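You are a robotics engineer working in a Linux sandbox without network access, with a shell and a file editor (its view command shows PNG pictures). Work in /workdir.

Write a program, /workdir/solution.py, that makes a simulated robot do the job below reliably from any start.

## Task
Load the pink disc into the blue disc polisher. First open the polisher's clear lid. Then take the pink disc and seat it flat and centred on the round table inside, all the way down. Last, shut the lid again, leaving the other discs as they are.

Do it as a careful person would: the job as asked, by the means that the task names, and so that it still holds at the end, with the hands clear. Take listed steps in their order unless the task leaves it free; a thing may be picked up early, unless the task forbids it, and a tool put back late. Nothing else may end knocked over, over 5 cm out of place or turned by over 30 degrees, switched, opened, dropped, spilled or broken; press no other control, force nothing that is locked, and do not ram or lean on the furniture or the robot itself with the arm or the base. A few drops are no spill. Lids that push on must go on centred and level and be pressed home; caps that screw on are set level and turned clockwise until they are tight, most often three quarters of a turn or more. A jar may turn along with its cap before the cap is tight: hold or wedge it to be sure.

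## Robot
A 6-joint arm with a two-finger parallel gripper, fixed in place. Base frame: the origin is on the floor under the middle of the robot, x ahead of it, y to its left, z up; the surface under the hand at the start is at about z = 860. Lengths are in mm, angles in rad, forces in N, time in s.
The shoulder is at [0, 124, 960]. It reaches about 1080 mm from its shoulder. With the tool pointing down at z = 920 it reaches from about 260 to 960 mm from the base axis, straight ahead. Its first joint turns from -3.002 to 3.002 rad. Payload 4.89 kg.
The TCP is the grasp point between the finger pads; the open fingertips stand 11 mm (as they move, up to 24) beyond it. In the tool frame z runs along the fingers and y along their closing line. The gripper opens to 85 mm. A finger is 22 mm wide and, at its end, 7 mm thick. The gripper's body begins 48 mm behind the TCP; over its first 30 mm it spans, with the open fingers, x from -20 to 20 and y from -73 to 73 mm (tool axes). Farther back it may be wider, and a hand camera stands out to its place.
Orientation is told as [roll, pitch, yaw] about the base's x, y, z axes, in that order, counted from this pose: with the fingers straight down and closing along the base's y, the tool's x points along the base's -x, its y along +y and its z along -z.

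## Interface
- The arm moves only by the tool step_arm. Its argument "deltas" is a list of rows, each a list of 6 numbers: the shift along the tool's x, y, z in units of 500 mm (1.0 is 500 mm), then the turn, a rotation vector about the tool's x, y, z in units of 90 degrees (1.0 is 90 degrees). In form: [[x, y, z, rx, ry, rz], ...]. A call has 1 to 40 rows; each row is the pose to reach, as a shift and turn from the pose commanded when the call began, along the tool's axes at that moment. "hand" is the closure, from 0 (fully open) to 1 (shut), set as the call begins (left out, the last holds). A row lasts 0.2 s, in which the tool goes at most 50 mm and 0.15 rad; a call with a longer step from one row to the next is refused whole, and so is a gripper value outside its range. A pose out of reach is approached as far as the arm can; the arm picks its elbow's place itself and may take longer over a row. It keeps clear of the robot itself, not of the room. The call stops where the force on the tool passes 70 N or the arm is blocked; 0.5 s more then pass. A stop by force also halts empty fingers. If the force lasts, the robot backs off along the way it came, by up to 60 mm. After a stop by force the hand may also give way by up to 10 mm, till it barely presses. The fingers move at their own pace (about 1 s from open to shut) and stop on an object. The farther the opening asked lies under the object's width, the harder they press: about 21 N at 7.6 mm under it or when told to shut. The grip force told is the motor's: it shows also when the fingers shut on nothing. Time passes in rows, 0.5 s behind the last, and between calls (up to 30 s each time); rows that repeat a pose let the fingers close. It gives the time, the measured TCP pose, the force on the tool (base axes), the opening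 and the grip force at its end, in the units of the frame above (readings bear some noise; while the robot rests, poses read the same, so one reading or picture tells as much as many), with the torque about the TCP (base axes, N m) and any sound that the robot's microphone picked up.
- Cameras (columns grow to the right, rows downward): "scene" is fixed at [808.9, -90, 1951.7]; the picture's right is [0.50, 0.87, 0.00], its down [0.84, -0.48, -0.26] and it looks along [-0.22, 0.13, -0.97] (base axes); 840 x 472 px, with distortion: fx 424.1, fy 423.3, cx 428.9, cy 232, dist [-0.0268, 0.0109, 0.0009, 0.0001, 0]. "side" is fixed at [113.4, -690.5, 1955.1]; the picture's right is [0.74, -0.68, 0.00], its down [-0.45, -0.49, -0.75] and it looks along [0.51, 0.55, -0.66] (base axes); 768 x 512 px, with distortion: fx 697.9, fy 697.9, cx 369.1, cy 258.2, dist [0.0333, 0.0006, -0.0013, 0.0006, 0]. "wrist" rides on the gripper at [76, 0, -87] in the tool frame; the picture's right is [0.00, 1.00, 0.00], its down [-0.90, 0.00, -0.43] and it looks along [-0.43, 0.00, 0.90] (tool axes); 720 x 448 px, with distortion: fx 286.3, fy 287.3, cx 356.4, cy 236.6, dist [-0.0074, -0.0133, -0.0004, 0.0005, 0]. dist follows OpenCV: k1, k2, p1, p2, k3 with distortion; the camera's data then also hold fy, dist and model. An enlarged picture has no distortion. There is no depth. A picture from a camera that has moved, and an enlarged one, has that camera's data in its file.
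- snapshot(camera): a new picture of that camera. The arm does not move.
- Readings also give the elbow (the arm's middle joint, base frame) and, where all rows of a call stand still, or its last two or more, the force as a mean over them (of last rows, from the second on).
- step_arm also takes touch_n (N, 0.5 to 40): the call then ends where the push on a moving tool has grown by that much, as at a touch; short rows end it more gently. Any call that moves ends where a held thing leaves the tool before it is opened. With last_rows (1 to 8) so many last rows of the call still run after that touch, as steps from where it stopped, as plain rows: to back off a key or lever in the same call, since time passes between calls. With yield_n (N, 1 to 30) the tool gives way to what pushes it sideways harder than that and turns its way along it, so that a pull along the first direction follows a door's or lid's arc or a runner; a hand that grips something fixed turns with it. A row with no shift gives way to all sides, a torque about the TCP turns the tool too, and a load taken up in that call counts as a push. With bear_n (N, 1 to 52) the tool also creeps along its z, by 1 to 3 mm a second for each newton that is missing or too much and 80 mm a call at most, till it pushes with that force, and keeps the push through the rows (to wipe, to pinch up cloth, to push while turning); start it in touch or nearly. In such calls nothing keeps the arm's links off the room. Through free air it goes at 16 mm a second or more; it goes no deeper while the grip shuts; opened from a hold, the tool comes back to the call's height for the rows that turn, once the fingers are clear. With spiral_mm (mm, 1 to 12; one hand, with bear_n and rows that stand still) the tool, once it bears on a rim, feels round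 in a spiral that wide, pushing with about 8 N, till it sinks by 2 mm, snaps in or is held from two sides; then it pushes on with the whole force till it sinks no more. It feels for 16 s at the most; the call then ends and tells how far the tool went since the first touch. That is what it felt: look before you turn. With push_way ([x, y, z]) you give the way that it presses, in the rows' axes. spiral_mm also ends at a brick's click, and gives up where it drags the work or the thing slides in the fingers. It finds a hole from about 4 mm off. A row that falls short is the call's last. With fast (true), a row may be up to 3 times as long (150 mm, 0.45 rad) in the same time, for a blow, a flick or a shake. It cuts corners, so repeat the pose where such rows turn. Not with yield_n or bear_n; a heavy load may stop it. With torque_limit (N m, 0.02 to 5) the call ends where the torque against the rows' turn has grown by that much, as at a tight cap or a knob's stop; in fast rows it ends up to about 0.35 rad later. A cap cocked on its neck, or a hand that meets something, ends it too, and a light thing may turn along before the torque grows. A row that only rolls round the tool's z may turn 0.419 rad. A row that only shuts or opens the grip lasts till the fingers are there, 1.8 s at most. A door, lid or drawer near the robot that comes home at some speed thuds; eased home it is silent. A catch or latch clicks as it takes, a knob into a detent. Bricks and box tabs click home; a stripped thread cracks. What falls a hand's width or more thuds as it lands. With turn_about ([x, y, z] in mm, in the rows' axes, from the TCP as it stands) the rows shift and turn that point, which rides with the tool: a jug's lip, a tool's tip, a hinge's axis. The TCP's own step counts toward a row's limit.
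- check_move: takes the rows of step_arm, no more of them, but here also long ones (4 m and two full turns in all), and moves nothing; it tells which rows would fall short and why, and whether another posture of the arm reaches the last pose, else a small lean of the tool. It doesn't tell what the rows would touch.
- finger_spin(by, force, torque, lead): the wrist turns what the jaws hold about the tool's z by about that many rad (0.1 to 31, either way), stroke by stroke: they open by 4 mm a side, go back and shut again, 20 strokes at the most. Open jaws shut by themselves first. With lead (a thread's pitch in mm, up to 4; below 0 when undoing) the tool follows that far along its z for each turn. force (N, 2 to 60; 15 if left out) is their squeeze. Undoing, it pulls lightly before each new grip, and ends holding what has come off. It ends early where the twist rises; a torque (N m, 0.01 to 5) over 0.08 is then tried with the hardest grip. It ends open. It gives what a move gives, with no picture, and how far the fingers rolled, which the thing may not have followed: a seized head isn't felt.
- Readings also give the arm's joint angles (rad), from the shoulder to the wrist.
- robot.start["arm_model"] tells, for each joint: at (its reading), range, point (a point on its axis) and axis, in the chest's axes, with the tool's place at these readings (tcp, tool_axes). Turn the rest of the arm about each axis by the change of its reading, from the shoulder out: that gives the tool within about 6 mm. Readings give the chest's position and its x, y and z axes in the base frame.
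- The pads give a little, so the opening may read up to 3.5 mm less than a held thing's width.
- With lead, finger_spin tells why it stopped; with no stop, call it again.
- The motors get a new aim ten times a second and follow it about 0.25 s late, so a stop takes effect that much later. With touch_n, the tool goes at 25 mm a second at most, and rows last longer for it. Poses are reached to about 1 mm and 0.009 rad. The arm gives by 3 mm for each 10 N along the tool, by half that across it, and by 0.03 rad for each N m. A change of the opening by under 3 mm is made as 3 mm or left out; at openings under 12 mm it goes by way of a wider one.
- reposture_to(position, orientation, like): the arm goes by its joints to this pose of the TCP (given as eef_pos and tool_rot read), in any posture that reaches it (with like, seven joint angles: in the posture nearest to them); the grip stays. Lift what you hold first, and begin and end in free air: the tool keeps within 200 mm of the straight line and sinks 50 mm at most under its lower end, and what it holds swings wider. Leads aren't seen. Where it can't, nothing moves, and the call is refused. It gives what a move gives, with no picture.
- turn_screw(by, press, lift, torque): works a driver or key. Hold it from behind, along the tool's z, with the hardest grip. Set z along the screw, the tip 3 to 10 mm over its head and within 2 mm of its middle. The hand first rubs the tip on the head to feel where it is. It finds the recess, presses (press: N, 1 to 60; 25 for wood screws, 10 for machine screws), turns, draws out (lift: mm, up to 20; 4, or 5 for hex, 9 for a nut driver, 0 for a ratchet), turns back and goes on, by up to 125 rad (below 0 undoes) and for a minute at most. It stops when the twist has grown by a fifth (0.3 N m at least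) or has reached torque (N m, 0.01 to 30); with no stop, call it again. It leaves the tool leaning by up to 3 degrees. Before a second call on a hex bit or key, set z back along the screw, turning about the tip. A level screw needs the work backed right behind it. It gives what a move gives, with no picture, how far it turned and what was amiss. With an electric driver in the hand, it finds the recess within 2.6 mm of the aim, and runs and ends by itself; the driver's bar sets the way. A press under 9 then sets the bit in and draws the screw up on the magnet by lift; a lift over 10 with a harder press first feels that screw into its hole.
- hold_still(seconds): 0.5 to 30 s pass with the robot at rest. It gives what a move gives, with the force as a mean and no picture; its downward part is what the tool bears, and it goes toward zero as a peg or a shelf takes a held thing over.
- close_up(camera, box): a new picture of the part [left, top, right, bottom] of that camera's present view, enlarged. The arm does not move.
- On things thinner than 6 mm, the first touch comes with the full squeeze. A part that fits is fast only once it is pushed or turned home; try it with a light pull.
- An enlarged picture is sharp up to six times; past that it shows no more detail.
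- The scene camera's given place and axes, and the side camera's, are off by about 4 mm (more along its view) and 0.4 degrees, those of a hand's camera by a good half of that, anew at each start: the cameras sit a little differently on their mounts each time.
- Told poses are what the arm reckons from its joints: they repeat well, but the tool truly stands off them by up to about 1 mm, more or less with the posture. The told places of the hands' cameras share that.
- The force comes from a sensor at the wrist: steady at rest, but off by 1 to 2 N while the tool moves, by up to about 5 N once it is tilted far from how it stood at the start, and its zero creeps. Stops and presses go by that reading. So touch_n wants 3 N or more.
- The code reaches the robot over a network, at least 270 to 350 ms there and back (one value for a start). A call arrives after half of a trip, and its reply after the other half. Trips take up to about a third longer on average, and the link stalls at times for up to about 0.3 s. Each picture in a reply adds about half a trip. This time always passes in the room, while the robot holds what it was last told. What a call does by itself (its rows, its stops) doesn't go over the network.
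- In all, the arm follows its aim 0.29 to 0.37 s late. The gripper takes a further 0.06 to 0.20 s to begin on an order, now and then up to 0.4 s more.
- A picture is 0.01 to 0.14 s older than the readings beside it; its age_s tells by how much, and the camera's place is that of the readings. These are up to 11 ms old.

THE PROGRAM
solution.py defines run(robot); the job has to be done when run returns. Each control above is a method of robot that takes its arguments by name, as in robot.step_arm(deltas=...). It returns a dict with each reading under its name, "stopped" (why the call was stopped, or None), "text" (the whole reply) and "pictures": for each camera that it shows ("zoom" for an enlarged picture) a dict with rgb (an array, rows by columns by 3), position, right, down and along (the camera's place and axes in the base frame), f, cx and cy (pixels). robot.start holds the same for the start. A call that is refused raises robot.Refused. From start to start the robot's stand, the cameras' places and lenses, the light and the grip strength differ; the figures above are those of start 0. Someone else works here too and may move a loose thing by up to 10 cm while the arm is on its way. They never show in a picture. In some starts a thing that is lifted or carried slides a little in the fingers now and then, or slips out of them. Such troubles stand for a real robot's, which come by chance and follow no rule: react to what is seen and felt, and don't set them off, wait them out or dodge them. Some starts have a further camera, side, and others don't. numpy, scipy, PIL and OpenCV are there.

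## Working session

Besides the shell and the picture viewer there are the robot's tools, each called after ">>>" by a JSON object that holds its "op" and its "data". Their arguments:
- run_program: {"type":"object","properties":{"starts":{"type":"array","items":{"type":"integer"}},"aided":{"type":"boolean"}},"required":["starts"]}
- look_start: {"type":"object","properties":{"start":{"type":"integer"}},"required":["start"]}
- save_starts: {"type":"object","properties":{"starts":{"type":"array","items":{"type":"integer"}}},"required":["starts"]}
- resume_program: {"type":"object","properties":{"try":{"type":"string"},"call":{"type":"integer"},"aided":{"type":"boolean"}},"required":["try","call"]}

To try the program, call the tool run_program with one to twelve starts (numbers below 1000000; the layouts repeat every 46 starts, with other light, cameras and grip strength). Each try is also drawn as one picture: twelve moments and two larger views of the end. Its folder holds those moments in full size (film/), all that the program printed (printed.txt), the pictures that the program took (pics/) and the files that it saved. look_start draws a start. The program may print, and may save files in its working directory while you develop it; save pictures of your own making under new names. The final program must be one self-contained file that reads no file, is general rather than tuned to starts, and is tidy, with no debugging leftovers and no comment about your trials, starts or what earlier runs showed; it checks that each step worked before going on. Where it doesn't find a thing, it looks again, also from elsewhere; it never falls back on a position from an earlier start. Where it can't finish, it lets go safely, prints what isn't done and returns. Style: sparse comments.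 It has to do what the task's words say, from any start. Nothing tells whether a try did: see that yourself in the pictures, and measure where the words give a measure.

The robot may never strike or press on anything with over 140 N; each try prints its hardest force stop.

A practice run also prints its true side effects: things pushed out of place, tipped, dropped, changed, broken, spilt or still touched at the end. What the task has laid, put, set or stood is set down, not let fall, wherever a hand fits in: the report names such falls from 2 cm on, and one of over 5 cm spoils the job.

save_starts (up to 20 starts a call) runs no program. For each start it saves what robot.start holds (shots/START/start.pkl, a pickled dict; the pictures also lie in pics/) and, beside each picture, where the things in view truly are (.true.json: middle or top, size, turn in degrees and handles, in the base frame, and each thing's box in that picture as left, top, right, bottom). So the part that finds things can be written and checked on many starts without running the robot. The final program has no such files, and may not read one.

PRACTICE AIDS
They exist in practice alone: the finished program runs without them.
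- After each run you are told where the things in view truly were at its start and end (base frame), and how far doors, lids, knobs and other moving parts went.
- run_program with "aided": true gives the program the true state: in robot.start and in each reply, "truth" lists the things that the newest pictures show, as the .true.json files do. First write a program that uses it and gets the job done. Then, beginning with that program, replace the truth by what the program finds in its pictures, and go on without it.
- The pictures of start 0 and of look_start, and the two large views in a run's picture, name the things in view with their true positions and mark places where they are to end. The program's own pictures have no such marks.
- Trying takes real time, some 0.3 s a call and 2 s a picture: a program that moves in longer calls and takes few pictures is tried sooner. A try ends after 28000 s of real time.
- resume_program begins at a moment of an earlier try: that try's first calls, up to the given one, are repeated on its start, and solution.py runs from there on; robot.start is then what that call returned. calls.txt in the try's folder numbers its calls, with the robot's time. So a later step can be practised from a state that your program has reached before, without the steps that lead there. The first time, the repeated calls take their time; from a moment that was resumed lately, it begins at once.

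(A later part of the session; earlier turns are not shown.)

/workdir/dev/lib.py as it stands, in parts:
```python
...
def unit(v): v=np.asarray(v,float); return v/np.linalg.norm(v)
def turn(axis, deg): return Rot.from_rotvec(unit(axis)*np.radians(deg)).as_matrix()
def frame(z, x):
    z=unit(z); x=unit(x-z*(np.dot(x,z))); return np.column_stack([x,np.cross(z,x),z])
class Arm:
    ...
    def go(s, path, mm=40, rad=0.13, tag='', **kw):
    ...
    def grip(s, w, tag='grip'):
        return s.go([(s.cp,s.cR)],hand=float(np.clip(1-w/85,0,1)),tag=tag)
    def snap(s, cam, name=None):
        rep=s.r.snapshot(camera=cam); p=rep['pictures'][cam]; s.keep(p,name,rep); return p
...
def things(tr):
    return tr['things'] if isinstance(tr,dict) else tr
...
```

View /tmp/m.png

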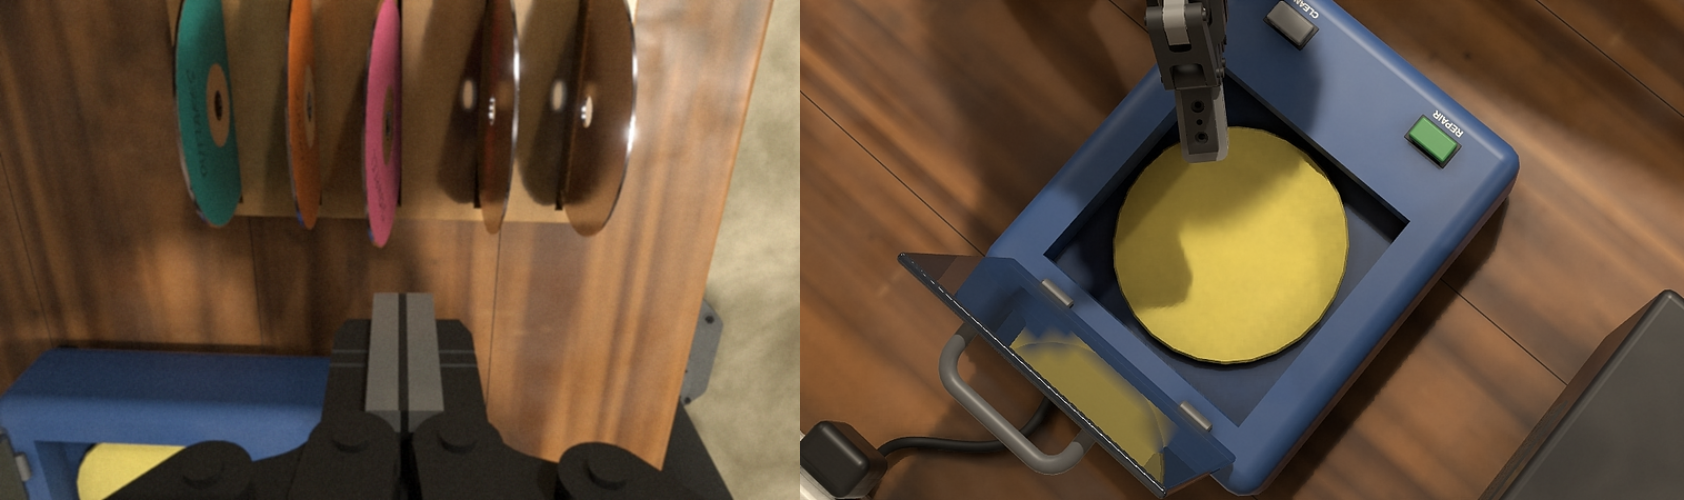

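```bash
cd /workdir/dev; cat > ik.py <<'E'
from lib import *
import json,glob
s=pickle.load(open('../shots/0/start.pkl','rb')); M=s['arm_model']; C=np.array([0,0,960.])
J=[0,1,3,4,5,6]
def fk(q):
    p=np.array(M['tcp']); R=np.array(M['tool_axes']).T
    for k in range(5,-1,-1):
        j=J[k]; T=Rot.from_rotvec(unit(M['axis'][j])*(q[k]-M['at'][j])).as_matrix(); o=np.array(M['point'][j])
        p=o+T@(p-o); R=T@R
    return p+C,R
from scipy.optimize import least_squares
def ik(p,R,q):
    def f(q):
        a,A=fk(q); return np.r_[a-p,300*Rot.from_matrix(A@R.T).as_rotvec()]
    r=least_squares(f,q); return r.x,np.linalg.norm(r.fun)
if __name__=='__main__':
    u=unit([1,1,0]); v=unit([-1,1,0])
    W=np.array([785,191,917.]); P=W+u*79+Z*20; H=W-u*64+Z*49
    for beta in (0,15,25,35):
      for th,pitch in [(0,50),(60,70),(80,78),(90,85),(99,94),(99,88)]:
        q=np.array([0,0.6,1.0,1.5,1.5,0.5])
        out=[]
        for back in (0,30):
            bar=P+turn(v,th)@(H-P)
            z=u*np.cos(np.radians(pitch))-Z*np.sin(np.radians(pitch))
            zz=z*np.cos(np.radians(beta))-v*np.sin(np.radians(beta))
            q,e=ik(bar-zz*13-z*back,frame(zz,v),q); out+=[np.round(q,2),round(e,1)]
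        print(beta,th,pitch,*out)
    for i in range(46):
        s=pickle.load(open(f'../shots/{i}/start.pkl','rb'))
        th={t['name']:t for f in glob.glob(f'../shots/{i}/pics/*.true.json') for t in json.load(open(f))['things']}
        W=np.array(th['disc polisher well']['top']); d=s['pictures']['scene']['position']-W
        print(i,np.round([d@u,d@v,d[2]]),round(s['pictures']['scene']['f']),end=' | ')
E
python3 ik.py
cat > e6.py <<'E'
def run(robot):
    a=Arm(robot)
    th={t['name']:t for t in things(robot.start['truth'])}
    W=np.array(th['disc polisher well']['top']); u=unit([1,1,0]); v=unit([-1,1,0]); D=W+np.array([83,-313,9.])
    up=turn(v,-3)@Z
    Rg=frame(-up,-v)
    a.go([(D+up*250-u*100,Rg)],hand=1-24/85,tag='over')
    def inhand():
        a.snap('scene')
        d=[t for t in things(a.truth) if t['name']=='disc']
        d.sort(key=lambda t:np.linalg.norm(np.array(t['centre'])-a.p-a.R[:,2]*50))
        print('   inhand',a.R.T@(np.array(d[0]['centre'])-a.p),d[0]['centre'],d[0]['tilt'],d[0]['yaw'])
    for k in range(3):
        a.go([(D+up*110,Rg)],hand=1-24/85,tag='over')
        a.go([(D+up*50,Rg)],tag='down',mm=15)
        a.grip(0)
        a.go([(D+up*100,Rg)],tag='lift',mm=15)
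        a.go([(D+up*200,Rg)],tag='lift',mm=25)
        if a.w>0.5: break
        inhand()
    d=np.array([0,1.,0]); x=np.cross(Z,d)
    def way(deg): return d*np.cos(np.radians(deg))-Z*np.sin(np.radians(deg))
    al=42; E=W+d*60+Z*2
    Rp=frame(way(al),x); Pp=E-way(al)*110
    mid=frame(-Z,x)
    a.go([(D+up*200+np.array([-60,40,20]),mid)],tag='turn')
    a.go([(Pp+Z*100-d*40,Rp),(Pp+Z*70,Rp)],tag='carry')
    inhand()
E
cat lib.py e6.py > ../solution.py
```

```text
0 0 50 [-0.19  0.36  1.87  2.67  1.01  0.73] 0.0 [-0.22  0.29  1.89  2.6   1.    0.7 ] 0.0
0 60 70 [0.03 0.5  1.18 1.94 1.33 0.84] 0.0 [0.02 0.47 1.15 1.88 1.33 0.83] 0.0
0 80 78 [0.1  0.7  0.79 1.65 1.44 0.9 ] 0.0 [0.1  0.69 0.72 1.58 1.44 0.89] 0.0
0 90 85 [0.15 0.92 0.37 1.36 1.52 0.93] 0.0 [0.14 1.   0.14 1.2  1.52 0.93] 0.0
0 99 94 [ 0.18  1.12 -0.    1.12  1.6   0.97] 29.5 [ 0.18  1.09 -0.    1.12  1.6   0.97] 40.9
0 99 88 [ 0.17  1.11 -0.    1.17  1.55  0.96] 10.3 [ 0.17  1.08 -0.    1.15  1.54  0.95] 19.9
15 0 50 [-0.1   0.35  1.97  3.    1.25  0.89] 0.0 [-0.13  0.28  2.    2.94  1.23  0.87] 0.0
15 60 70 [0.1  0.45 1.32 2.2  1.56 0.94] 0.0 [0.09 0.41 1.3  2.15 1.56 0.93] 0.0
15 80 78 [0.18 0.62 0.98 1.92 1.67 0.97] 0.0 [0.17 0.61 0.93 1.86 1.67 0.97] 0.0
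15 90 85 [0.22 0.78 0.68 1.68 1.74 0.99] 0.0 [0.21 0.79 0.59 1.6  1.74 0.99] 0.0
15 99 94 [ 0.25  1.13 -0.    1.21  1.83  1.02] 4.2 [ 0.25  1.1  -0.    1.21  1.83  1.01] 15.4
15 99 88 [0.24 0.92 0.43 1.52 1.78 1.01] 0.0 [0.24 0.97 0.25 1.39 1.78 1.01] 0.0
25 0 50 [-0.03  0.37  2.01  3.18  1.43  0.97] 0.0 [-0.06  0.3   2.04  3.13  1.41  0.95] 0.0
25 60 70 [0.16 0.44 1.4  2.37 1.73 0.98] 0.0 [0.15 0.4  1.38 2.31 1.73 0.97] 0.0
25 80 78 [0.23 0.6  1.08 2.09 1.83 1.  ] 0.0 [0.22 0.58 1.04 2.03 1.83 1.  ] 0.0
25 90 85 [0.26 0.73 0.82 1.86 1.9  1.02] 0.0 [0.26 0.73 0.75 1.79 1.9  1.01] 0.0
25 99 94 [0.3  0.95 0.41 1.52 1.99 1.03] 0.0 [0.3  1.03 0.17 1.36 1.99 1.04] 0.0
25 99 88 [0.28 0.84 0.63 1.73 1.93 1.03] 0.0 [0.28 0.86 0.53 1.64 1.93 1.03] 0.0
35 0 50 [0.04 0.42 2.03 3.33 1.64 1.02] 0.0 [0.01 0.34 2.06 3.29 1.61 1.01] 0.0
35 60 70 [0.22 0.45 1.45 2.52 1.91 1.  ] 0.0 [0.21 0.41 1.44 2.47 1.9  1.  ] 0.0
35 80 78 [0.27 0.6  1.16 2.25 2.   1.02] 0.0 [0.27 0.57 1.13 2.19 2.   1.01] 0.0
35 90 85 [0.31 0.71 0.94 2.03 2.07 1.02] 0.0 [0.31 0.7  0.88 1.96 2.07 1.02] 0.0
35 99 94 [0.34 0.87 0.63 1.74 2.14 1.03] 0.0 [0.34 0.9  0.51 1.64 2.14 1.03] 0.0
35 99 88 [0.33 0.81 0.78 1.91 2.1  1.03] 0.0 [0.33 0.81 0.7  1.84 2.1  1.03] 0.0
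0 [ -82. -165. 1035.] 424 | 1 [ -33. -190. 1030.] 459 | 2 [-363.  182. 1069.] 629 | 3 [-132.   83.  979.] 625 | 4 [-158.  218.  946.] 629 | 5 [ 33. 153. 925.] 629 | 6 [ -35. -221. 1025.] 552 | 7 [-282.  147.  946.] 629 | 8 [  13. -213.  987.] 483 | 9 [ -31.  -49. 1045.] 580 | 10 [  58. -210.  946.] 629 | 11 [-376. -293. 1009.] 534 | 12 [-266.  -10. 1037.] 629 | 13 [-261. -287.  959.] 474 | 14 [-131. -108. 1061.] 458 | 15 [-104. -263.  954.] 484 | 16 [ -28.  274. 1048.] 629 | 17 [-72. -81. 985.] 629 | 18 [-122. -147.  997.] 490 | 19 [-111. -204. 1049.] 584 | 20 [ -82.  112. 1040.] 629 | 21 [ -65. -105. 1042.] 499 | 22 [ 122.  -92. 1030.] 629 | 23 [  84. -124.  952.] 629 | 24 [ -33. -343.  987.] 575 | 25 [ 105. -185.  931.] 629 | 26 [-387. -305.  941.] 536 | 27 [-44. -23. 977.] 619 | 28 [ -22.  -70. 1030.] 427 | 29 [114.   1. 946.] 629 | 30 [  39.  -68. 1022.] 629 | 31 [  43. -281.  939.] 572 | 32 [  68. -294.  928.] 553 | 33 [ 93. -56. 979.] 506 | 34 [ -35. -244.  970.] 490 | 35 [ -30.   42. 1105.] 555 | 36 [-153. -339.  961.] 498 | 37 [-148.  -36. 1041.] 436 | 38 [-288.   90. 1038.] 629 | 39 [-157.  206. 1064.] 629 | 40 [ -11. -157. 1017.] 536 | 41 [-271.  -25. 1018.] 623 | 42 [  47. -207.  969.] 627 | 43 [-111.  -27. 1044.] 425 | 44 [-160. -137. 1027.] 441 | 45 [ -78.  -81. 1029.] 539 | 
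```

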